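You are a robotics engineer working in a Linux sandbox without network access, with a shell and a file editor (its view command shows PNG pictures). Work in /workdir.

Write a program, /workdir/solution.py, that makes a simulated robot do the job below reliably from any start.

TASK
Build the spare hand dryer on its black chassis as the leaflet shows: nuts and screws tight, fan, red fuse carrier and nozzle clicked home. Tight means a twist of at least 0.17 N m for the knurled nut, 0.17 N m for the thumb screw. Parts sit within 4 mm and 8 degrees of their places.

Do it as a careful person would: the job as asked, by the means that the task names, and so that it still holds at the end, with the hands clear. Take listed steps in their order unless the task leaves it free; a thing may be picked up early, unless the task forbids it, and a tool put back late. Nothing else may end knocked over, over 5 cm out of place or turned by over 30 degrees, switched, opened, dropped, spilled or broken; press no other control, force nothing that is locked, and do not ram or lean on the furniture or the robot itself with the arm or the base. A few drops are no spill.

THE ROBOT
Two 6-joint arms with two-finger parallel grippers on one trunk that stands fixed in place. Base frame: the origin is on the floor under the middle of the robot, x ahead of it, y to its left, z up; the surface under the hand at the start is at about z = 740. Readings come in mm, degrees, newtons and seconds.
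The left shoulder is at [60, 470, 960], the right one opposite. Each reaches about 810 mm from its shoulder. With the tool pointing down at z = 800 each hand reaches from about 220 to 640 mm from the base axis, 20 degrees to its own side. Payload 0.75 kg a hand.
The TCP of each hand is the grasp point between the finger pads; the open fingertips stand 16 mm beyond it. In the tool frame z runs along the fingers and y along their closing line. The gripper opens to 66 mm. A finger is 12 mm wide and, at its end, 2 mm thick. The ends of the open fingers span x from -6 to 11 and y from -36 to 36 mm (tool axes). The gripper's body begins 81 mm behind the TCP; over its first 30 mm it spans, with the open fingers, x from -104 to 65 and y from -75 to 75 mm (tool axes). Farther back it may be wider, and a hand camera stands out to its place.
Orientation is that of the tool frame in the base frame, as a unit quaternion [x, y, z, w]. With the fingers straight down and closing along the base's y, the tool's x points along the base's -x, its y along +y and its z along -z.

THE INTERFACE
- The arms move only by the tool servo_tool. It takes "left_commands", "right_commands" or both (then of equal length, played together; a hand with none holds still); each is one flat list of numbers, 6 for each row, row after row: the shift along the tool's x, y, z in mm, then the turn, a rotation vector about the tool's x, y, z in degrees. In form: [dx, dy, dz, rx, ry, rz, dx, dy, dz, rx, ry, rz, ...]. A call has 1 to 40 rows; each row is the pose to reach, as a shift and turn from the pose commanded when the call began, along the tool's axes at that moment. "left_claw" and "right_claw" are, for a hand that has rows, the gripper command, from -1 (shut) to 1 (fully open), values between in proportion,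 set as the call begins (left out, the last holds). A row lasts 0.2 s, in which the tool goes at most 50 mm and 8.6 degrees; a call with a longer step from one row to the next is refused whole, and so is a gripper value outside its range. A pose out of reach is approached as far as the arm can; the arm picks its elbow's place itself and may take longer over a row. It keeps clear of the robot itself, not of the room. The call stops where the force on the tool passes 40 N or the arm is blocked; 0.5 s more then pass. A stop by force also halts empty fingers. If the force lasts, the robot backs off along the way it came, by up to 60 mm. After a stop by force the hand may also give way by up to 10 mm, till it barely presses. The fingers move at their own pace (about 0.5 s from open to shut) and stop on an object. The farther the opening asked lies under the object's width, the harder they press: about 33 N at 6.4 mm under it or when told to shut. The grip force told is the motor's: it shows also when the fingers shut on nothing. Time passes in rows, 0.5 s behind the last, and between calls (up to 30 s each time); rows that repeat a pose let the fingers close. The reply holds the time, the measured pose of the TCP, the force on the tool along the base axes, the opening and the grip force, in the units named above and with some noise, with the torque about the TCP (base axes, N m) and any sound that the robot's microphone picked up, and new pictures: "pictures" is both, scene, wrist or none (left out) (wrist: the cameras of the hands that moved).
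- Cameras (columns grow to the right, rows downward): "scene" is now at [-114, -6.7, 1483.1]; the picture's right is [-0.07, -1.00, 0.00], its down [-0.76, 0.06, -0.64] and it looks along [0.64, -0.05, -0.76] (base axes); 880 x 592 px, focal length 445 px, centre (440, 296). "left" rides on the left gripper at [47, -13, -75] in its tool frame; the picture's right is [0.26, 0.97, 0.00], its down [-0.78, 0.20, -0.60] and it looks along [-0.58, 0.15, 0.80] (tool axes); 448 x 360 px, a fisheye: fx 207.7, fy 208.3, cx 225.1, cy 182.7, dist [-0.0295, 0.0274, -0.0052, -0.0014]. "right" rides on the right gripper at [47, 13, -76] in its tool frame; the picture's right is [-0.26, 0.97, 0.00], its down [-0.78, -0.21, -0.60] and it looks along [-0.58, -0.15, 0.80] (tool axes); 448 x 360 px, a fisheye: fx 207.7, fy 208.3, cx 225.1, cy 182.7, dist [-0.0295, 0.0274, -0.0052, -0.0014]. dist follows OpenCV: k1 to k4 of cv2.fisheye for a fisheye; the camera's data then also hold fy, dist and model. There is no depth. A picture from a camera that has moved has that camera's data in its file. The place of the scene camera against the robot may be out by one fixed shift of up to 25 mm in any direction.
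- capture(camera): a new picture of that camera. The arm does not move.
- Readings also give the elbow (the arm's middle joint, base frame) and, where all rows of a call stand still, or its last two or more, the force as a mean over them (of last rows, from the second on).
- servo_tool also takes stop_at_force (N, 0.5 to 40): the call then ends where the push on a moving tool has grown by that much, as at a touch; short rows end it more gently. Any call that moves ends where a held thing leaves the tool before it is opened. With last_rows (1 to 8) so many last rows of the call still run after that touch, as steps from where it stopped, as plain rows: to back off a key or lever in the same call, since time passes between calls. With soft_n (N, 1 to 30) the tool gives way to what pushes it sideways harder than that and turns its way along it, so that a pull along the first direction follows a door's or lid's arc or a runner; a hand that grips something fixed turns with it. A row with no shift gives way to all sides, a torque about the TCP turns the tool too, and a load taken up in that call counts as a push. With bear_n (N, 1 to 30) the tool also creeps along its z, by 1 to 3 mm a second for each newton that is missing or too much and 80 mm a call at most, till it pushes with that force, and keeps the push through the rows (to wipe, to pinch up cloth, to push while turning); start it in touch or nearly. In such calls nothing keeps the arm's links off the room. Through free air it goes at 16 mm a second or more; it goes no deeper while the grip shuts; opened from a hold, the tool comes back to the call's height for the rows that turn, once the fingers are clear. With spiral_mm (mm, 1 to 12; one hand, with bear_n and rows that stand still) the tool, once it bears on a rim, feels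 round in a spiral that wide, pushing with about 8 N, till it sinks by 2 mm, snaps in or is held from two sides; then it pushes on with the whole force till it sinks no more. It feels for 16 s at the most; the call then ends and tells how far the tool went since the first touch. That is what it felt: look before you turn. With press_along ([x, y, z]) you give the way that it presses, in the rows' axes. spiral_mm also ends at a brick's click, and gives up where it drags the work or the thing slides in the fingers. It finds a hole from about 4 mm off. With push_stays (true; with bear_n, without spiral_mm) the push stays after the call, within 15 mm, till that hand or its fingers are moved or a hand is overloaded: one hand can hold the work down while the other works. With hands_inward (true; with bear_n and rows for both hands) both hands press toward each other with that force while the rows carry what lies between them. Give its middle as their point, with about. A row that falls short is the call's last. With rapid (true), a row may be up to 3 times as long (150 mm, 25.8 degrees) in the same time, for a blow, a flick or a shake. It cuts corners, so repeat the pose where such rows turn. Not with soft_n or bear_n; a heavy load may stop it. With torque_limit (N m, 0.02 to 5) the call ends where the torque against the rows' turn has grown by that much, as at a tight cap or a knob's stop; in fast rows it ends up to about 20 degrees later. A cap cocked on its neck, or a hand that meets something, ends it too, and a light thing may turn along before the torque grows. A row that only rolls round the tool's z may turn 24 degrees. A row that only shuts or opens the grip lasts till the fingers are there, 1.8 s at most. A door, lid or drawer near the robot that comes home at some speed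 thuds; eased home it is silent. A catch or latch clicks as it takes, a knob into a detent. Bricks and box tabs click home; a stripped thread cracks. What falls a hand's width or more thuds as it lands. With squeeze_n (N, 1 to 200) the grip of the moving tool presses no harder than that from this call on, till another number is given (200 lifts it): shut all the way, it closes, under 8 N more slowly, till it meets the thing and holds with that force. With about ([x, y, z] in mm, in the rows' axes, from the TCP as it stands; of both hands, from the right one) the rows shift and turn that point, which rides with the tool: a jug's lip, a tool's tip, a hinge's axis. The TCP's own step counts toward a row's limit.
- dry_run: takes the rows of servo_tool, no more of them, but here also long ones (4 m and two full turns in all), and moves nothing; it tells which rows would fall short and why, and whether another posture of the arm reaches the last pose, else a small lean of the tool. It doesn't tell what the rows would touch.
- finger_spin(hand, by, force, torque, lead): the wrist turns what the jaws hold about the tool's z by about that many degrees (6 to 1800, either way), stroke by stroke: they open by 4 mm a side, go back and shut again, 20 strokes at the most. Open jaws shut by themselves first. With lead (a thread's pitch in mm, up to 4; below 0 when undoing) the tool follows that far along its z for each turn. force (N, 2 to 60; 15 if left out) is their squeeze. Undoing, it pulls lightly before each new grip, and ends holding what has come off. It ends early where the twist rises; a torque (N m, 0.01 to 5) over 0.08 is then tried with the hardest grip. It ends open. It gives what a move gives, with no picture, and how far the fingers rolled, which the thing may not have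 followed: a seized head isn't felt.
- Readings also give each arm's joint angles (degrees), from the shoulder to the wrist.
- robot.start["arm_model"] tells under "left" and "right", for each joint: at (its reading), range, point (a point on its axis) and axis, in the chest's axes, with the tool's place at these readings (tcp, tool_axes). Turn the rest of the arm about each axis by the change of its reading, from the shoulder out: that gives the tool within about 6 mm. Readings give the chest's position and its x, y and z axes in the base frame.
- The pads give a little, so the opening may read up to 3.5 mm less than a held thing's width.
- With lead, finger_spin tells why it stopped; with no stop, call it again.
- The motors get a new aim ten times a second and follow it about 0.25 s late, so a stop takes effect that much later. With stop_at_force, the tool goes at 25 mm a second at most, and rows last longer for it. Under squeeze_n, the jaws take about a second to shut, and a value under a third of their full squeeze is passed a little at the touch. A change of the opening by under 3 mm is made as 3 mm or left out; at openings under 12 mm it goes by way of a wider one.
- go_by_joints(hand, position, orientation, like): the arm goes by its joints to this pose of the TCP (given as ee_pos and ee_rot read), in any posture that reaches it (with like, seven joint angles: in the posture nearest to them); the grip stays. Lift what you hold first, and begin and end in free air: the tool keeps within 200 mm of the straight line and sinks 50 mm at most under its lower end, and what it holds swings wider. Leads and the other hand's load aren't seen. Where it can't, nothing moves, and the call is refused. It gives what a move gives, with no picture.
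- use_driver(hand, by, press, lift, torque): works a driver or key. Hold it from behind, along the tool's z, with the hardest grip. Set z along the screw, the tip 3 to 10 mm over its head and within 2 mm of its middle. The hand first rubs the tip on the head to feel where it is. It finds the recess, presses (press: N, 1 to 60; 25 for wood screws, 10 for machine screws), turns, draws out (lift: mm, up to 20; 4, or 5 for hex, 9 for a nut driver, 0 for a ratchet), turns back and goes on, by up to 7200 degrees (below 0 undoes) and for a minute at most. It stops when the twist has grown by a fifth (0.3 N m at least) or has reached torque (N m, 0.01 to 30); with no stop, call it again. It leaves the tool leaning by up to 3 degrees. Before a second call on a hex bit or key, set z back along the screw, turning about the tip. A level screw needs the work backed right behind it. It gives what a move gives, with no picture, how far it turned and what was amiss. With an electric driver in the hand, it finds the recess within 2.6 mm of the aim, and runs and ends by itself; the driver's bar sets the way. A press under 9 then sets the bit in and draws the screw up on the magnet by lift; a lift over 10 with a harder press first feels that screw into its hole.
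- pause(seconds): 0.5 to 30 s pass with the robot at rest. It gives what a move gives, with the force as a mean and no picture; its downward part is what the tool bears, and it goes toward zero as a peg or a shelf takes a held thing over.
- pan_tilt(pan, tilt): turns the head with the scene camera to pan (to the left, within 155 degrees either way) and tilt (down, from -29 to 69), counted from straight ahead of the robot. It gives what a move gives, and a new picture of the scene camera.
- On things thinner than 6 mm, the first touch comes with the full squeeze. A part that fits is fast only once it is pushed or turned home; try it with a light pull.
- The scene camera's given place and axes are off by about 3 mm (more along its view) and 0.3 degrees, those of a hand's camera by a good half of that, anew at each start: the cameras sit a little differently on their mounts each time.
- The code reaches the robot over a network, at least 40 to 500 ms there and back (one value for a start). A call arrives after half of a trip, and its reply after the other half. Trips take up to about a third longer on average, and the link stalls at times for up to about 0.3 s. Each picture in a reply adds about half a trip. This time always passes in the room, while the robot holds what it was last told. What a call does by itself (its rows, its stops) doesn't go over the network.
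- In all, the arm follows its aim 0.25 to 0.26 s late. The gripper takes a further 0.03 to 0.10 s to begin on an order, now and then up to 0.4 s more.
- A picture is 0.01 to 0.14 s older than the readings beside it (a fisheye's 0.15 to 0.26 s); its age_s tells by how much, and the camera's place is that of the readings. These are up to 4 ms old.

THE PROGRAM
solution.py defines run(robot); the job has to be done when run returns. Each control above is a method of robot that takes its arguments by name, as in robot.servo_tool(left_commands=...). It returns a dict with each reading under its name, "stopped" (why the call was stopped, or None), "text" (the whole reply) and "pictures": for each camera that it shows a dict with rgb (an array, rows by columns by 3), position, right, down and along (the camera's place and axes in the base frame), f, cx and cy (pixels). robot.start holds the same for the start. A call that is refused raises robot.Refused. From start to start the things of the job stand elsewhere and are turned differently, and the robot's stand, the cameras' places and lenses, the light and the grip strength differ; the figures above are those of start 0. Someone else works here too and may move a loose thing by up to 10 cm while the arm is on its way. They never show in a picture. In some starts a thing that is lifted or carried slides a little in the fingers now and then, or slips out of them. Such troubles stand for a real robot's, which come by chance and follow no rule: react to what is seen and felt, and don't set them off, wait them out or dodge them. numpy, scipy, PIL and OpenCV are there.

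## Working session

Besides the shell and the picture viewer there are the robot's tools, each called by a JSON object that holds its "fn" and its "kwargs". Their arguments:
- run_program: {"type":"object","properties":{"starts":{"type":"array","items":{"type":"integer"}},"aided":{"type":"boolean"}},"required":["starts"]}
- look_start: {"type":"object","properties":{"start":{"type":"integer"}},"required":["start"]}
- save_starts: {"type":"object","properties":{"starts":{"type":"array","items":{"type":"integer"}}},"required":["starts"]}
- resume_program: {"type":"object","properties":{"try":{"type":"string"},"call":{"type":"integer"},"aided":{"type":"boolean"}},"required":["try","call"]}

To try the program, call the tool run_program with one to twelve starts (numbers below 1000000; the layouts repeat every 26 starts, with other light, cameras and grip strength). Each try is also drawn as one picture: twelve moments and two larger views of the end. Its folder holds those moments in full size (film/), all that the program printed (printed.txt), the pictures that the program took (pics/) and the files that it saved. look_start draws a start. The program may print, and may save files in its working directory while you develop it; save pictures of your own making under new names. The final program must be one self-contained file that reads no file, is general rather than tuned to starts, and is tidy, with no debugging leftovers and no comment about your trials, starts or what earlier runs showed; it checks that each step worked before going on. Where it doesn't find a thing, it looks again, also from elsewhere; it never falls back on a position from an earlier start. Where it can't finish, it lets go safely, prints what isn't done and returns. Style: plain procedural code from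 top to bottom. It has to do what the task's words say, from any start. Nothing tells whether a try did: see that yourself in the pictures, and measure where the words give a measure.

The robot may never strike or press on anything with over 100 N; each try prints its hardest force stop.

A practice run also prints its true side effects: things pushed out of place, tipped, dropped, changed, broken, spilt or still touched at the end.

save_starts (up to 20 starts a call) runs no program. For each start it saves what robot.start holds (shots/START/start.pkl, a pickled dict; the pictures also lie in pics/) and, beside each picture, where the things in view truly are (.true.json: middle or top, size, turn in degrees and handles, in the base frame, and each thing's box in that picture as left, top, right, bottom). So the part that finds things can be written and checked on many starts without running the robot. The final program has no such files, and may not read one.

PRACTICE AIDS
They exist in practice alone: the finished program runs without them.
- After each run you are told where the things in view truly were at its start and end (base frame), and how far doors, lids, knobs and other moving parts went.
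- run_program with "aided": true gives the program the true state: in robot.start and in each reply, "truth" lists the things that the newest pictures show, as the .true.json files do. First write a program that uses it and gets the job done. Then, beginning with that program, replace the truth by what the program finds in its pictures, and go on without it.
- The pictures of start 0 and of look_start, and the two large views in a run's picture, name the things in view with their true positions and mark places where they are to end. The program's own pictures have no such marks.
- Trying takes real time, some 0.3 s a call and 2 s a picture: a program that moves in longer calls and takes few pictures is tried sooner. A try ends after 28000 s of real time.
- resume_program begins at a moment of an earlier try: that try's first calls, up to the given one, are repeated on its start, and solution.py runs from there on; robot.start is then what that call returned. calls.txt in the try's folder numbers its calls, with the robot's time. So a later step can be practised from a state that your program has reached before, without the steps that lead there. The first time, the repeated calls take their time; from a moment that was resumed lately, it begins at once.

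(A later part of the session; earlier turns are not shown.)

```bash
cd /workdir; cat src/80_planning.py src/85_handling.py
```

```text
# ---------------------------------------------------------------- choosing how to take a part

NEVER = 1e4
TRANSFER = 100
OPEN_BY = 14


def opening_for(width):
    return min(width + OPEN_BY, WIDEST)


def tool_costs(arm, tools, opening, maps, slant=3):
    """What it costs the arm to be at each tool pose, in tilt and in lack of room. The maps are
    reliefs with a narrow and with a wide margin; slant is how far the closing line may be from level."""
    tilt = angle_between(tools[:, :3, 2], (0, 0, -1))
    costs = np.full(len(tools), NEVER)
    good = np.nonzero((tilt < 68) & (abs(tools[:, 2, 1]) < np.sin(np.radians(slant))))[0]
    room = np.minimum(leeway(solve(arm, tools[good])), leeway(solve(arm, shift(z=35) @ tools[good])) + 1)
    good, room = good[room > 2], room[room > 2]
    tight, wide = [headroom(heights, tools[good], hand_points(opening)) for heights in maps]
    costs[good] = (0.3 * tilt[good] + 0.8 * np.maximum(tilt[good] - 45, 0) + 3 * np.maximum(12 - room, 0)
                   + 60 * abs(tools[good, 2, 1]) + 8 * np.maximum(2.5 - tight, 0) + 25 * (wide < 0) + NEVER * (tight < 0.5))
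    return costs


def grasps(arm, kind, pose, maps, slant=3, seated=False):
    """For each grip on a part at this pose: the cost of the arm's best way to hold it so, and the
    look-alike of the pose that goes with it. In its seat a screw needs room to be turned a little."""
    alikes = pose @ kind['alike']
    tools = alikes[:, None] @ kind['grips']
    costs = np.empty(tools.shape[:2])
    for width in set(kind['widths']):
        chosen = tools[:, kind['widths'] == width]
        found = tool_costs(arm, chosen.reshape(-1, 4, 4), opening_for(width), maps, slant)
        costs[:, kind['widths'] == width] = found.reshape(chosen.shape[:2])
    if seated:
        tilt = angle_between(tools[..., :3, 2], (0, 0, -1))
        costs += 0.3 * tilt + 5 * np.maximum(tilt - 32, 0)
    if seated and kind['form'] is SCREW:
        costs = np.maximum(costs, np.roll(costs, 1, axis=0))
    return costs.min(0), alikes[costs.argmin(0)]


def free_spots(part, count=7):
    """Places on the board, well apart, with room to set the part down. Those that both arms reach come first."""
    room = cv2.distanceTransform((abs(relief(0, part)) < 1).astype(np.uint8), cv2.DIST_L2, 5)
    spots = grid(np.arange(-190, 121, 10), np.arange(-370, 371, 10), [0])
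    spare = height_at(room, spots) - min(part['kind']['radius'], 36)
    distances = [norm((spots + STATE['origin'][:3, 3] - arm['shoulder'])[:, :2], axis=1) for arm in ARMS.values()]
    worth = np.where(spare > 3, 2 * np.minimum(spare, 30) - np.max(distances, 0), -NEVER)
    chosen = []
    while len(chosen) < count and worth.max() > -NEVER:
        chosen.append(spots[worth.argmax()])
        worth[norm(spots - chosen[-1], axis=1) < 30 + 12 * len(chosen)] = -NEVER
    return np.reshape(chosen, (-1, 3))


def stages(part):
    """The poses in which the part can be set down on the way, and a cost for how easily it tips or rolls there."""
    kind = part['kind']
    lies = kind['lies'] @ shift(*-kind['middle'])
    corners = apply(lies, kind['form']['corners'])
    lowest = corners[..., 2].min(1)
    feet = np.where(corners[..., 2:] < lowest[:, None, None] + 1, corners[..., :2] @ ROUND[:, :2, 0].T, -1)
    risks = np.minimum(-8 * lowest / np.maximum(feet.max(1).min(1), 0.1), 60)
    spots = free_spots(part)
    poses = products(shift(*spots.T), shift(z=-lowest) @ lies)
    clear, roomy = [abs(height_at(relief(margin, part), apply(poses, kind['points']))).max(1) < 1 for margin in (6, 16)]
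    return poses[clear], (np.tile(risks, len(spots)) + 20 * ~roomy)[clear]


def plan(part, seat):
    """The first transfer of the cheapest way to the seat, which may lead over stages where the part
    is set down and taken anew. Returns the whole cost, the arm, the grip, the look-alike of the
    part's pose to take it at, the pose to bring it to, and whether that is the seat."""
    kind, arms = part['kind'], list(ARMS.values())
    maps = relief(3, part), relief(9, part)

    def table(poses, **options):
        found = [grasps(arm, kind, pose, maps, **options) for pose in poses for arm in arms]
        costs, alikes = [np.array([entry[k] for entry in found]) for k in (0, 1)]
        ways = len(poses), 2 * len(kind['grips'])
        return costs.reshape(ways) + np.tile(part['flaws'], 2), alikes.reshape(*ways, 4, 4)

    starts, start_poses = table(part['pose'][None], slant=36)
    ends, end_poses = table(seat[None], seated=True)
    onward = ends
    if (starts + ends).min() > 0.8 * TRANSFER:
        poses, risks = stages(part)
        stops, stop_poses = table(poses)
        end_poses = np.vstack([end_poses, stop_poses])
        for _ in range(3):
            remaining = TRANSFER + risks + (stops + onward.min(0)).min(1)
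            onward = np.vstack([ends, stops + remaining[:, None]])
    end, way = np.unravel_index((starts + onward).argmin(), onward.shape)
    side, grip = divmod(way, len(kind['grips']))
    return starts[0, way] + onward[end, way], arms[side], grip, start_poses[0, way], end_poses[end, way], end == 0


# ---------------------------------------------------------------- seeing things again, close to the hand

def best_fit(form, seeds, views, spread, expected):
    """The best of the fits from several seeds, and how well it suits the views."""
    found = []
    for seed in seeds:
        pose, _, matched, length = fit(form, seed, views, spread, (6, 4, 3, 2, 2), expected)
        score = suits(form, pose, views)[0][0] + matched - 0.4 * length
        found.append((score, score / (length + 60), pose))
    return max(found, key=lambda entry: entry[0])[:0:-1]


def seen_again(view, part, pose, reach=6):
    """Where a view shows a part that should be at about this pose, and how well. Only large things
    tell their height in a single view."""
    form, view = part['kind']['form'], dict(view, blockers=blockers(part))
    spread = np.diag(np.square([reach / 2, reach / 2, 0.15, 0.3, 0.3, reach / 2]))
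    if part['kind']['radius'] > 100:
        spread += spread_seen(view, pose)
    turned = [nudge(pose, np.r_[0, 0, 0, 0, 0, angle]) for angle in np.arange(-(reach // 6), reach // 6 + 1) * 2]
    return best_fit(form, [pose] + slide(form, turned, [view], reach, reach / 8)[:1], [view], spread, pose)


def move_work(part, seen):
    """Slides the chassis, with all that is on it, so that this part of it is where it was seen."""
    motion = nudge(part['pose'], gap(part['pose'], seen) * (1, 1, 0, 0, 0, 1)) @ inv(part['pose'])
    for other in PARTS:
        if other['home']:
            other['pose'] = motion @ other['pose']


def sight(view, base):
    """Where the view shows this part of the work."""
    for reach in (6, 20):
        seen, _ = seen_again(view, base, base['pose'], reach)
        matched, length = fit(base['kind']['form'], seen, [dict(view, blockers=blockers(base))], JITTER, [2])[2:]
        print('   sight', base['kind']['name'], gap(base['pose'], seen), round(matched / length, 2), round(length))
        if matched > 0.35 * length:
            move_work(base, seen)
            return seen
    raise Trouble('the %s does not show' % base['kind']['name'])


def feel_load(arm, view, looseness):
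    """Mends the hold by where the view shows the part between the fingers; by much only if it has clearly slid."""
    form, tool = arm['held']['kind']['form'], view['tool']
    pads, pose = tool @ shift(*PAD), tool @ arm['hold']
    carry = lever(pads[:3, 3] - pose[:3, 3]) @ np.kron(np.eye(2), tool[:3, :3])
    firm, loose = [carry @ np.diag(np.square(spread)) @ carry.T
                   for spread in (looseness * np.array([1, 0.3, 0.5, 1, 3, 1.5]), [5, 0.4, 4, 2, 12, 2])]
    slips = products(shift(*grid([-5, 0, 5], [0], [-4, 0, 4]).T), turn('y', [-14, 0, 14]))
    seen, quality = best_fit(form, [pose], [view], firm, pose)
    slid, slid_quality = best_fit(form, pads @ slips @ inv(pads) @ pose, [view], loose, pose)
    print('   hold', untwist(inv(pads) @ seen @ inv(pose) @ pads), round(quality, 2), opening_of(arm), untwist(inv(pads) @ slid @ inv(pose) @ pads).round(1), round(slid_quality, 2))
    if slid_quality > max(1.25 * quality + 0.2, 0.3):
        seen = slid
    arm['hold'], arm['held']['pose'] = inv(tool) @ seen, seen


# ---------------------------------------------------------------- taking and putting down

def opening_of(arm):
    return float(reading(arm, 'opening'))


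def load_pose(arm):
    return tool_pose(arm) @ arm['hold']


def has_hold(arm, width):
    return -6 < opening_of(arm) - width < 4


def check_grip(arm):
    if not has_hold(arm, arm['width']):
        raise Trouble('the %s is not in the fingers' % arm['held']['kind']['name'])


def way_out(tool, distance):
    """The shift upward, square to the closing line, by which the fingers leave or meet a part."""
    return shift(*distance * unit((0, 0, 1) - tool[2, 1] * tool[:3, 1]))


def pick(arm, part, grip, pose):
    """Takes the part, which should be at this pose, with this grip; another time, a different one is preferred."""
    kind = part['kind']
    part['flaws'][grip] += 10
    grip, width = kind['grips'][grip], kind['widths'][grip]
    tool = pose @ grip
    above = max(28, apply(pose, kind['form']['corners'])[:, 2].max() - apply(tool, PAD)[0, 2] + 16)
    use(arm)
    travel(arm, solve(arm, way_out(tool, above) @ tool), opening=opening_for(width))
    seen, quality = seen_again(snap(arm), part, pose)
    print('   seen', gap(pose, seen), round(quality, 2))
    if quality < 0.3:
        raise Trouble('the %s is not where it was' % kind['name'])
    tool = seen @ grip
    settle(arm, way_out(tool, above - 8) @ tool, 2.0)
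    move(arm, way_out(tool, 2) @ tool, 10)
    settle(arm, tool, 1.2)
    print('   at', gap(tool @ shift(*PAD), tool_pose(arm) @ shift(*PAD)))
    stay(arm, opening=0)
    hold = inv(tool_pose(arm)) @ seen
    arm.update(held=part, width=width, taken=tool, hold=shift(y=-apply(hold @ grip, PAD)[0, 1]) @ hold)
    check_grip(arm)
    move(arm, way_out(tool, 20) @ tool, 10)
    check_grip(arm)
    feel_load(arm, snap(arm), 1)


def let_go(arm):
    """Opens the fingers and takes them up off the part."""
    part, pose = arm['held'], load_pose(arm)
    move(arm, tool_pose(arm), free=False)
    part['pose'], arm['held'] = pose, None
    stay(arm, opening=opening_for(arm['width']))
    move(arm, shift(z=25) @ tool_pose(arm), 10)


def free_hands():
    """After trouble: puts what a hand holds back where it took it, or lets go of it if it has reached its seat."""
    for arm in ARMS.values():
        part = arm['held']
        if part is not None and has_hold(arm, arm['width']):
            if arm['taken'] is not None:
                travel(arm, solve(arm, shift(z=12) @ arm['taken']))
                move(arm, shift(z=1) @ arm['taken'], 5, free=False)
            let_go(arm)
        elif part is not None:
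            x, y, _ = middle_of(part['kind'], load_pose(arm))
            part['pose'], arm['held'] = shift(x, y), None
        elif opening_of(arm) > 5 and reading(arm, 'grip_force') > 2:
            stay(arm, opening=opening_of(arm) + 10)


def carry_over(arm, goal, height):
    """Carries the load to so far above a goal, and looks at it there."""
    tool = shift(z=height) @ goal @ inv(arm['hold'])
    if leeway(solve(arm, tool)) < -4.5:
        raise Trouble('the arm does not reach with the %s held so' % arm['held']['kind']['name'])
    travel(arm, solve(arm, tool))
    check_grip(arm)
    view = snap(arm)
    feel_load(arm, view, 0.4)
    return view


def lower(arm, goal, overdrive=2.0):
    """Lowers the load to a goal on which it is to rest. Returns how far above it that ends."""
    for height in (3, -overdrive):
        if gap(goal, load_pose(arm))[2] > height + 2:
            move(arm, shift(z=height) @ goal @ inv(arm['hold']), 5, free=False)
    print('   lowered', gap(goal, load_pose(arm)), reading(arm, 'wrist_force'))
    return gap(goal, load_pose(arm))[2]


def set_down(arm, goal):
    carry_over(arm, goal, 12)
    settle(arm, shift(z=5) @ goal @ inv(arm['hold']), 2.0)
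    lower(arm, goal, 1.5)
    part = arm['held']
    let_go(arm)
    part['pose'] = nudge(goal, gap(goal, part['pose']) * (1, 1, 0, 0, 0, 1))


def outward(arm, point):
    return unit((point + STATE['origin'][:3, 3] - arm['shoulder']) * (1, 1, 0))


def take_thread(arm):
    """Gives a screw a little turn, and tries by a light pull whether its thread has caught."""
    tool, axis = tool_pose(arm), load_pose(arm)[:3, 3]
    tools = products(shift(*axis), turn('z', [-6, -12, -18]), shift(*-axis), tool)
    arm['taken'], taken = None, arm['taken']
    glide(arm, [(solve(arm, shift(z=-3) @ tools), 6)], free=False)
    low = load_pose(arm)[2, 3]
    move(arm, shift(z=4.5) @ tools[-1], 4, free=False)
    print('   thread', round(low - axis[2], 1), round(load_pose(arm)[2, 3] - low, 1), reading(arm, 'wrist_force')[2])
    if load_pose(arm)[2, 3] - low < 2 and reading(arm, 'wrist_force')[2] < -5:
        arm['held']['home'] = True
    else:
        arm['taken'] = taken
    return arm['held']['home']


def land(arm, goal, mouth, offsets):
    """Lands the load lightly on the mouth of its seat, so far above the goal, once for each offset
    from the middle, till it sinks in."""
    out = outward(arm, goal[:3, 3])
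    aim = np.r_[-1.2 * out, 0, 0, 0]
    for x, y in offsets:
        tool = nudge(goal, aim + (x, y, 0, 0, 0, 0)) @ inv(arm['hold'])
        below = max(mouth + 2 - gap(goal, load_pose(arm))[2], 0)
        up = solve(arm, np.array([shift(z=below) @ tool_pose(arm), shift(z=mouth + 5) @ tool]))
        down = solve(arm, shift(z=np.linspace(mouth + 5, mouth - 6, 4)) @ tool)
        glide(arm, [(up, 6), (down, 4)], free=False)
        check_grip(arm)
        miss = gap(goal, load_pose(arm))
        print('   land', miss - (0, 0, mouth, 0, 0, 0), reading(arm, 'wrist_force')[2])
        if miss[2] < mouth - 2 and (arm['held']['kind']['form'] is not SCREW or take_thread(arm)):
            return True
        aim += 0.4 * (np.r_[0.7 * out + (x, y, 0), 0, 0, 0] - miss) * (1, 1, 0, 0, 0, 1)
    return False
```

```bash
cd /workdir; cat src/87_fastening.py src/90_steps.py; cat dev/harness.py dev/y2.py dev/y1.py
```

```text
# ---------------------------------------------------------------- clicking parts home

STIFFNESS = np.array([48, 275, 240, 30, 180, 15])   # of the joints, N m a radian
TIP_CORNERS = np.array([(-1.0, 0, 15), (8.9, 0, 15)])


def best_pressing(point):
    """The arm and the tool pose that set a corner of the shut fingertips on a point, and that corner."""
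    maps, best = (relief(3), relief(9)), (NEVER, None, None, None)
    tools = products(ROUND, turn('y', np.arange(135, 226, 5)))
    corners = TIP_CORNERS[apply(tools, TIP_CORNERS)[..., 2].argmin(1)]
    tools = shift(*point) @ tools @ shift(*-corners.T)
    for arm in ARMS.values():
        costs = tool_costs(arm, shift(z=6) @ tools, 0, maps) + 0.5 * abs(solve(arm, tools)[:, 3])
        if costs.min() < best[0]:
            best = costs.min(), arm, tools[costs.argmin()], corners[costs.argmin()]
    if best[1] is None:
        raise Trouble('no hand can press there')
    return best[1:]


def lean_for(arm, point):
    """How far each joint's command must lead for a point of the tool to press straight down with a newton."""
    heights = apply(tool_pose(arm, joints(arm) + np.r_[np.zeros((1, 6)), 0.01 * np.eye(6)]), point)[:, 0, 2]
    return np.degrees(np.degrees(heights[0] - heights[1:]) / 10 / STIFFNESS)


def click(part, step):
    """Presses on the middle of a part, ever harder, till it clicks, and then once more."""
    arm, tool, corner = best_pressing(apply(part['pose'], (0, 0, step['top']))[0])
    use(arm)
    travel(arm, solve(arm, shift(z=22) @ tool), opening=40)
    seen, quality = seen_again(snap(arm), part, part['pose'])
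    if quality < 0.3:
        raise Trouble('the %s is not where it was' % step['name'])
    tool = shift(*gap(part['pose'], seen)[:2]) @ tool
    stay(arm, opening=0)
    settle(arm, shift(z=6) @ tool, 1.5)
    move(arm, shift(z=-3) @ tool, 4, free=False)
    command, lean = arm['command'], lean_for(arm, corner)
    for force in range(5, 35, 5):
        clicked = STATE['clicked']
        send(arm, command + np.linspace(force - 4, force, 4)[:, None] * lean)
        miss = gap(tool @ shift(*corner), tool_pose(arm) @ shift(*corner))
        print('   press', force, miss[:3], reading(arm, 'wrist_force'))
        if clicked or norm(miss[:2]) > 6 or miss[2] < -step['rest'] - 5:
            break
    send(arm, np.linspace(arm['command'], command, 7)[1:])
    move(arm, shift(z=25) @ tool_pose(arm), 10)
    if not STATE['clicked']:
        raise Trouble('the %s has not clicked' % step['name'])
    part['pose'] = seat_of(step)


# ---------------------------------------------------------------- tightening nuts and screws

STEP = 5
SPINS = turn('z', -np.arange(0, 720, STEP))
PITCH = 1.0
FIRM_TWIST = 0.19


def best_stroke(part, seat, height, width):
    """The best clockwise sweep round an upright part: the arm, its first grip in the part's frame, and the spins."""
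    maps, best = (relief(3, part), relief(7, part)), (-NEVER / 2, None, None, None)
    for arm in ARMS.values():
        for pitch in range(-50, 51, 5):
            grips = SPINS @ shift(z=height) @ turn('y', 180 + pitch) @ shift(*-PAD)
            tools = shift(*seat) @ grips
            costs = tool_costs(arm, tools, width + 10, maps)
            costs[1:] += NEVER * (abs(np.diff(solve(arm, tools), axis=0)).max(1) > 3 * STEP)
            for count in range(5, 38):
                worth = 80 * np.log(count) - np.lib.stride_tricks.sliding_window_view(costs, count).max(1)
                if worth.max() > best[0]:
                    best = worth.max(), arm, grips[worth.argmax()], SPINS[:count]
    if best[1] is None:
        raise Trouble('no hand can turn the %s' % part['kind']['name'])
    return best[1:]


def twist_felt(arm):
    """The anticlockwise torque on the hand about the upright through its pads, the joints' friction included."""
    return (reading(arm, 'ft_torque') - np.cross(tool_pose(arm)[:3, :3] @ PAD / 1000, reading(arm, 'wrist_force')))[2]


def stroke(arm, tools, friction, careful):
    """Grips and turns through the tool poses, in legs, till the twist rises or the fingers wander. Returns
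    how many of the poses were passed, the twist, and how far the pads are from their path."""
    ends = range(4, len(tools) + 3, 5) if careful else range(19, len(tools) + 16, 18)
    for first, end in zip([1, *ends], [*ends[:-1], len(tools)]):
        glide(arm, [(solve(arm, shift(z=-1) @ tools[first:end]), 20)], free=False, wait=2 * (first == 1), opening=0)
        torque = twist_felt(arm) - friction
        wander = gap(tools[end - 1] @ shift(*PAD), tool_pose(arm) @ shift(*PAD))[:3] * (1, 1, 0)
        if torque > 0.7 * FIRM_TWIST or norm(wander) > 3.5:
            break
    print('   stroke', end, round(torque, 2), round(friction, 2), wander[:2].round(1), opening_of(arm))
    return end, torque, wander


def on_thread(arm, part, step):
    """Looks from where the hand is at a nut or screw on its thread, and mends its pose."""
    view, base = snap(arm), named(step['base'])[0]
    seen_base = sight(view, base)
    expected = seen_base @ inv(base['pose']) @ part['pose']
    seen, _, matched, length = fit(part['kind']['form'], expected, [view], [0.7, 0.7, 2, 0.3, 0.3, 1])
    print('   proud', gap(seat_of(step), part['pose'])[:3], gap(expected, seen)[:3], round(matched / length, 2))
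    if matched < 0.2 * length:
        raise Trouble('the %s does not show on its thread' % step['name'])
    part['pose'] = shift(*(part['pose'][:3, 3] + 0.5 * gap(expected, seen)[:3]))


def tighten(part, step):
    """Turns a nut or screw down, stroke by stroke, till two fresh grips in a row meet a firm twist. The joints' own
    friction is felt on the way back, and the strokes' pivot is moved to where the pads wander least."""
    height, width = apply(part['kind']['grips'][0], PAD)[0, 2], part['kind']['widths'][0]
    arm, grip, spins = best_stroke(part, seat_of(step)[:3, 3], height, width)
    print('   turning', arm['name'], len(spins), angle_between(grip[:3, 2], (0, 0, -1)).round())
    part['pose'] = shift(*part['pose'][:3, 3])
    use(arm)
    travel(arm, solve(arm, shift(z=20) @ part['pose'] @ grip), opening=width + 10)
    to_go, turns, look_at, firm = gap(seat_of(step), part['pose'])[2], 0, 0, 0
    frictions, torque, pivot = [0.2], 0, np.zeros(3)
    while firm < 2:
        if turns >= look_at:
            on_thread(arm, part, step)
            look_at = turns + 0.35
        proud = gap(seat_of(step), part['pose'])[2]
        if turns * PITCH > to_go - max(proud, 0) + 4:
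            part['home'] = proud < step['rest'] - 1
            raise Trouble('the %s does not go down its thread' % step['name'])
        tools = part['pose'] @ shift(*pivot) @ spins @ shift(*-pivot) @ grip
        settle(arm, tools[0], 1.8)
        careful = abs(torque) > 0.6 * FIRM_TWIST or min(proud, to_go - turns * PITCH) < 1.2
        passed, torque, wander = stroke(arm, tools, np.percentile(frictions[-12:], 65), careful)
        if not has_hold(arm, width):
            raise Trouble('the fingers missed the %s' % step['name'])
        firm = (firm + 1 if passed <= 6 else 0.5) if torque > FIRM_TWIST else 0
        glide(arm, [(solve(arm, tools[passed - 1::-1]), 20)], wait=6 if firm else 2, opening=width + 10)
        frictions.append(-twist_felt(arm))
        chord = (EYE - spins[passed - 1])[:3, :3]
        pivot = np.clip(pivot + 0.6 * wander @ chord / (chord[0] @ chord[0] + 0.3), -6, 6)
        turns += STEP * (passed - 1) / 360
        part['pose'] = shift(z=-STEP * (passed - 1) / 360 * PITCH) @ part['pose']
    move(arm, shift(z=25) @ tool_pose(arm), 10)
    if proud > 2:
        raise Trouble('the %s is firm before it is down' % step['name'])


# ---------------------------------------------------------------- the leaflet's steps

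def make_step(name, base, seat, mouth, rest=0.0, fasten=None, top=None):
    """The seat is the part's pose in its base's frame. Coming down, the part meets the mouth of the seat so far
    above that, and stays at rest till it is fastened. A click takes a press on its top."""
    return dict(name=name, base=base, seat=seat, mouth=mouth, rest=rest, fasten=fasten, top=top)


STEPS = [*[make_step('motor mount', 'chassis', shift(*stud, 16), 26) for stud in STUDS],
         make_step('motor', 'chassis', shift(46, 0, 28) @ turn('z', 90), 14),
         *[make_step('knurled nut', 'chassis', shift(*stud, 31.2), 10.3, 6.3, tighten) for stud in STUDS],
         make_step('fan wheel', 'chassis', shift(46, 0, 64), 13.5, 1.5, click, 15.7),
         make_step('air filter', 'chassis', shift(-28.2, -66, 4), 12),
         make_step('heater cassette', 'chassis', shift(-32.2, 0, 4) @ turn('z', 90), 12),
         make_step('fuse carrier', 'chassis', shift(-68.2, 60, 5) @ turn('z', 90), 11, 7, click, 27.8),
         make_step('capacitor', 'chassis', shift(-14.2, 62, 4), 12),
         make_step('sensor board', 'chassis', shift(-76.2, 0, 4) @ turn('z', 90), 12),
         make_step('cover', 'chassis', shift(z=3), 13),
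         *[make_step('thumb screw', 'cover', shift(*post, 82.7), 9, 5.6, tighten) for post in POSTS],
         make_step('nozzle', 'cover', shift(-36, 0, 92) @ turn('z', 90), 15, 5.5, click, 26)]
ATTEMPTS = 8
# Where to land a part, from the seat's middle: there first, then in widening rings.
LANDINGS = [[(0, 0)] * 4] + [radius * ROUND[first::4, :2, 0] for radius, first in [(0.8, 0), (0.8, 2), (1.7, 1), (2.5, 3)]]


def seat_of(step):
    return named(step['base'])[0]['pose'] @ step['seat']


def fetch(part, step):
    """Takes the part in a grip that suits its seat, over stages if need be. Returns the arm and
    the look-alike of the seat to bring it to."""
    for _ in range(5):
        cost, arm, grip, start, end, is_seat = plan(part, seat_of(step))
        print('  plan', round(cost), arm['name'], is_seat, angle_between((end @ part['kind']['grips'][grip])[:3, 2], (0, 0, -1)).round())
        if cost >= NEVER:
            break
        pick(arm, part, grip, start)
        if is_seat:
            return arm, inv(seat_of(step)) @ end
        set_down(arm, end)
    raise Trouble('no hand can bring the %s to its place' % step['name'])


def insert(part, step):
    """Brings a part to its seat and leaves it there."""
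    arm, alike = fetch(part, step)
    base, STATE['clicked'] = named(step['base'])[0], False
    for offsets in LANDINGS:
        view = carry_over(arm, seat_of(step) @ alike, step['mouth'] + 10)
        goal = (base['pose'] if step['name'] == 'cover' else sight(view, base)) @ step['seat'] @ alike
        settle(arm, shift(z=step['mouth'] + 8) @ goal @ inv(arm['hold']), 2.0)
        if land(arm, goal, step['mouth'], offsets):
            arm['taken'] = None
            if not part['home']:
                lower(arm, shift(z=step['rest']) @ goal)
            let_go(arm)
            return
    raise Trouble('the %s does not go into its place' % step['name'])


def check_seat(part, step):
    """Looks from several sides whether the part sits in its seat, or rests over it."""
    kind, base, views = part['kind'], named(step['base'])[0], []
    for count in range(4):
        view = look(middle_of(kind, seat_of(step)), 125 + 1.3 * kind['radius'], views, 0.15, 12 + kind['radius'] / 8, part)
        if step['name'] != 'cover':
            seen = sight(view, base)
            view['pose'] = base['pose'] @ inv(seen) @ view['pose']
        views.append(dict(view, blockers=blockers(part)))
        if count:
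            seeds = shift(z=np.linspace(0, step['mouth'], 5)) @ seat_of(step)
            pose, quality = best_fit(kind['form'], seeds, views, [2, 2, 6, 4, 4, 4], None)
            proud = gap(seat_of(step), pose)[2]
            off, angle = misfit(kind, pose, shift(z=np.clip(proud, 0, step['rest'])) @ seat_of(step))
            print('   seat', gap(seat_of(step), pose), round(quality, 2), round(off, 1), round(angle, 1))
            if quality > 0.3 and off < 3 and angle < 6:
                part.update(pose=pose, home=True)
                return
    if quality > SURE:
        part['pose'] = pose
    raise Trouble('the %s does not sit in its place' % step['name'])


def install(step):
    """Carries out a step, and after any trouble starts anew from how things then stand."""
    part, in_doubt = None, None
    for attempt in range(ATTEMPTS):
        try:
            if attempt:
                free_hands()
            watch(in_doubt)
            if part is None:
                part = min((part for part in named(step['name']) if not part['home']), key=lambda part: plan(part, seat_of(step))[0])
            if not part['home']:
                insert(part, step)
            if not part['home']:
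                check_seat(part, step)
            if step['fasten']:
                step['fasten'](part, step)
            return
        except Trouble as trouble:
            print('Trouble: %s.' % trouble)
            in_doubt = part
    raise Trouble('giving up on the %s' % step['name'])


def run(robot):
    steps = list(STEPS)
    try:
        wake(robot)
        find_chassis()
        for arm in ARMS.values():
            calibrate(arm)
        take_stock()
        while steps:
            install(steps[0])
            print('Done: %s.' % steps.pop(0)['name'])
    except Trouble as trouble:
        print('Trouble: %s. Not done: %s.' % (trouble, ', '.join(step['name'] for step in steps)))
    for _ in range(3):
        try:
            free_hands()
            use(None)
            return
        except Trouble as trouble:
            print('Trouble: %s.' % trouble)

# ---- development harness
import pickle, time, traceback, sys, os, resource
np.set_printoptions(precision=2, suppress=True, linewidth=170)
T0 = time.time(); LIMIT = [3.2 * 3600]; COUNT = [0]; TRUTH = [None]
class Abort(BaseException): pass
def put(name, thing):
    with open(name + '.stream', 'ab') as f: pickle.dump(thing, f)
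def stream(path):
    with open(path, 'rb') as f:
        while True:
            try: yield pickle.load(f)
            except EOFError: return
_print = print
def print(*a, **k):
    with open('debug.txt', 'a') as f: _print('%4d' % COUNT[0], *a, file=f)
def tell(*a): _print(*a); print(*a)
def snapshot():
    ps = [dict(p, kind=p['kind']['name'], flaws={i: f for i, f in enumerate(p['flaws'] - p['kind']['flaws']) if f}) for p in PARTS]
    arms = {n: dict(a, held=None if a['held'] is None else [p is a['held'] for p in PARTS].index(True), sightings=[]) for n, a in ARMS.items()}
    return dict(parts=ps, arms=arms, state={k: v for k, v in STATE.items() if k not in ('robot', 'reading', 'scene')}, n=COUNT[0])
_call = call
def call(control, **kw):
    t = time.time()
    put('snaps', snapshot())
    if t - T0 > LIMIT[0]: raise Abort()
    r = _call(control, **kw); COUNT[0] += 1
    put('log', (control, kw, {k: v for k, v in r.items() if k not in ('pictures',)}, time.time() - t, COUNT[0]))
    if r.get('truth'): TRUTH[0] = r['truth']
    if r.get('stopped'): print('STOPPED', r['stopped'])
    if r.get('heard'): print('HEARD', r['heard'])
    return r
def keep(view, **extra):
    put('views', dict({k: v for k, v in view.items() if k not in ('tone', 'grain', 'hues', 'rgb', 'clear')}, rgb=view['rgb'].astype('u1'),
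        clear=np.packbits(view['clear'] > .5), call=COUNT[0], truth=TRUTH[0], parts=[(p['kind']['name'], p['pose']) for p in PARTS], **extra))
def checkpoint(name):
    print('@', name, 'clock %.0f' % STATE['reading']['clock'], 'real %.0f' % (time.time() - T0), 'cpu %.0f' % time.process_time(),
          'rss', resource.getrusage(resource.RUSAGE_SELF).ru_maxrss // 1024)
def restore(robot, name, n):
    path = '/workdir/runs/%s/snaps' % name
    c = pickle.load(open(path + '.pkl', 'rb'))[n] if os.path.exists(path + '.pkl') else [s for s in stream(path + '.stream') if s['n'] == n][-1]
    PARTS[:] = [dict(p, kind=KINDS[p['kind']], flaws=KINDS[p['kind']]['flaws'].copy()) for p in c['parts']]
    ARMS.update({k: dict(dict(exact=True, taken=None), **dict(a, held=None if a['held'] is None else PARTS[a['held']])) for k, a in c['arms'].items()})
    STATE.update(c['state'], robot=robot, reading=robot.start); COUNT[0] = n
def compare():
    ts = TRUTH[0] or []; board = [t for t in ts if 'board' in t['name'] and 'sensor' not in t['name']]
    if not board: return
    o = np.array([board[0]['centre'][0] + 35, board[0]['centre'][1], 749.0]) - PARTS[0]['pose'][:3, 3]; bad = []
    for p in PARTS[1:]:
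        c = [t for t in ts if t['name'].endswith(p['kind']['name'])]
        if c and p['pose'] is not None:
            m = middle_of(p['kind'], p['pose']); t = min(c, key=lambda t: norm(t['centre'] - o - m)); d = t['centre'] - o - m
            if norm(d) > 3.5: bad.append('%s%s %s tilt %s' % (p['kind']['name'], '*' * p['home'], d.round(), t['tilt']))
    if bad: print('TRUTH', '; '.join(bad))
_snap, _scene_view, _watch, _take_stock, _install, _run = snap, scene_view, watch, take_stock, install, run
def snap(arm):
    v = _snap(arm); f = sys._getframe(1)
    keep(v, tag=(f.f_back if f.f_code.co_name == 'look' else f).f_code.co_name, held=arm['held'] and arm['held']['kind']['name'], hold=arm.get('hold')); return v
def scene_view():
    v = _scene_view(); keep(v, tag='scene'); STATE['truth'] = TRUTH[0]
    if STATE['scene'] is None and len(PARTS) > 1 and PARTS[1]['pose'] is not None: STATE['scene'] = v['tone']
    return v
def watch(*a):
    _watch(*a); TRUTH[0] = STATE.pop('truth', None); compare()
def take_stock():
    checkpoint('calibrated'); _take_stock(); checkpoint('stock')
def install(step):
    try: _install(step)
    except Exception as e:
        print('FAILED', e)
        if not isinstance(e, Trouble): print(traceback.format_exc())
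        try:
            free_hands()
        except Exception: print(traceback.format_exc())
        if step['name'] in ('cover', 'motor'): raise Abort()
    checkpoint(step['name'])
def guarded(f, *a):
    try: f(*a)
    except Abort: print('ABORTED')
    except Exception: print(traceback.format_exc())
    put('snaps', snapshot()); checkpoint('end'); _print('real %.0f' % (time.time() - T0))
def run(robot): guarded(_run, robot)
START=int(os.getcwd().split('start')[-1]); MODE=START//26%4; LIMIT[0]=1.6*3600; ATTEMPTS=4
if MODE==1:
    for s in STEPS:
        if s['fasten'] is tighten: s['fasten']=None
if MODE==2: STEPS[:]=STEPS[:5]
if MODE==3: STEPS[:]=STEPS[11:]
def test(robot):
    restore(robot,'033_start0',500); print(os.getcwd()); STATE.update(scene=None,clicked=False); LIMIT[0]=1500
    global ATTEMPTS; ATTEMPTS=3
    print([(p['kind']['name'],p['home']) for p in PARTS])
    install(STEPS[12])
def run(robot): guarded(test,robot)
```

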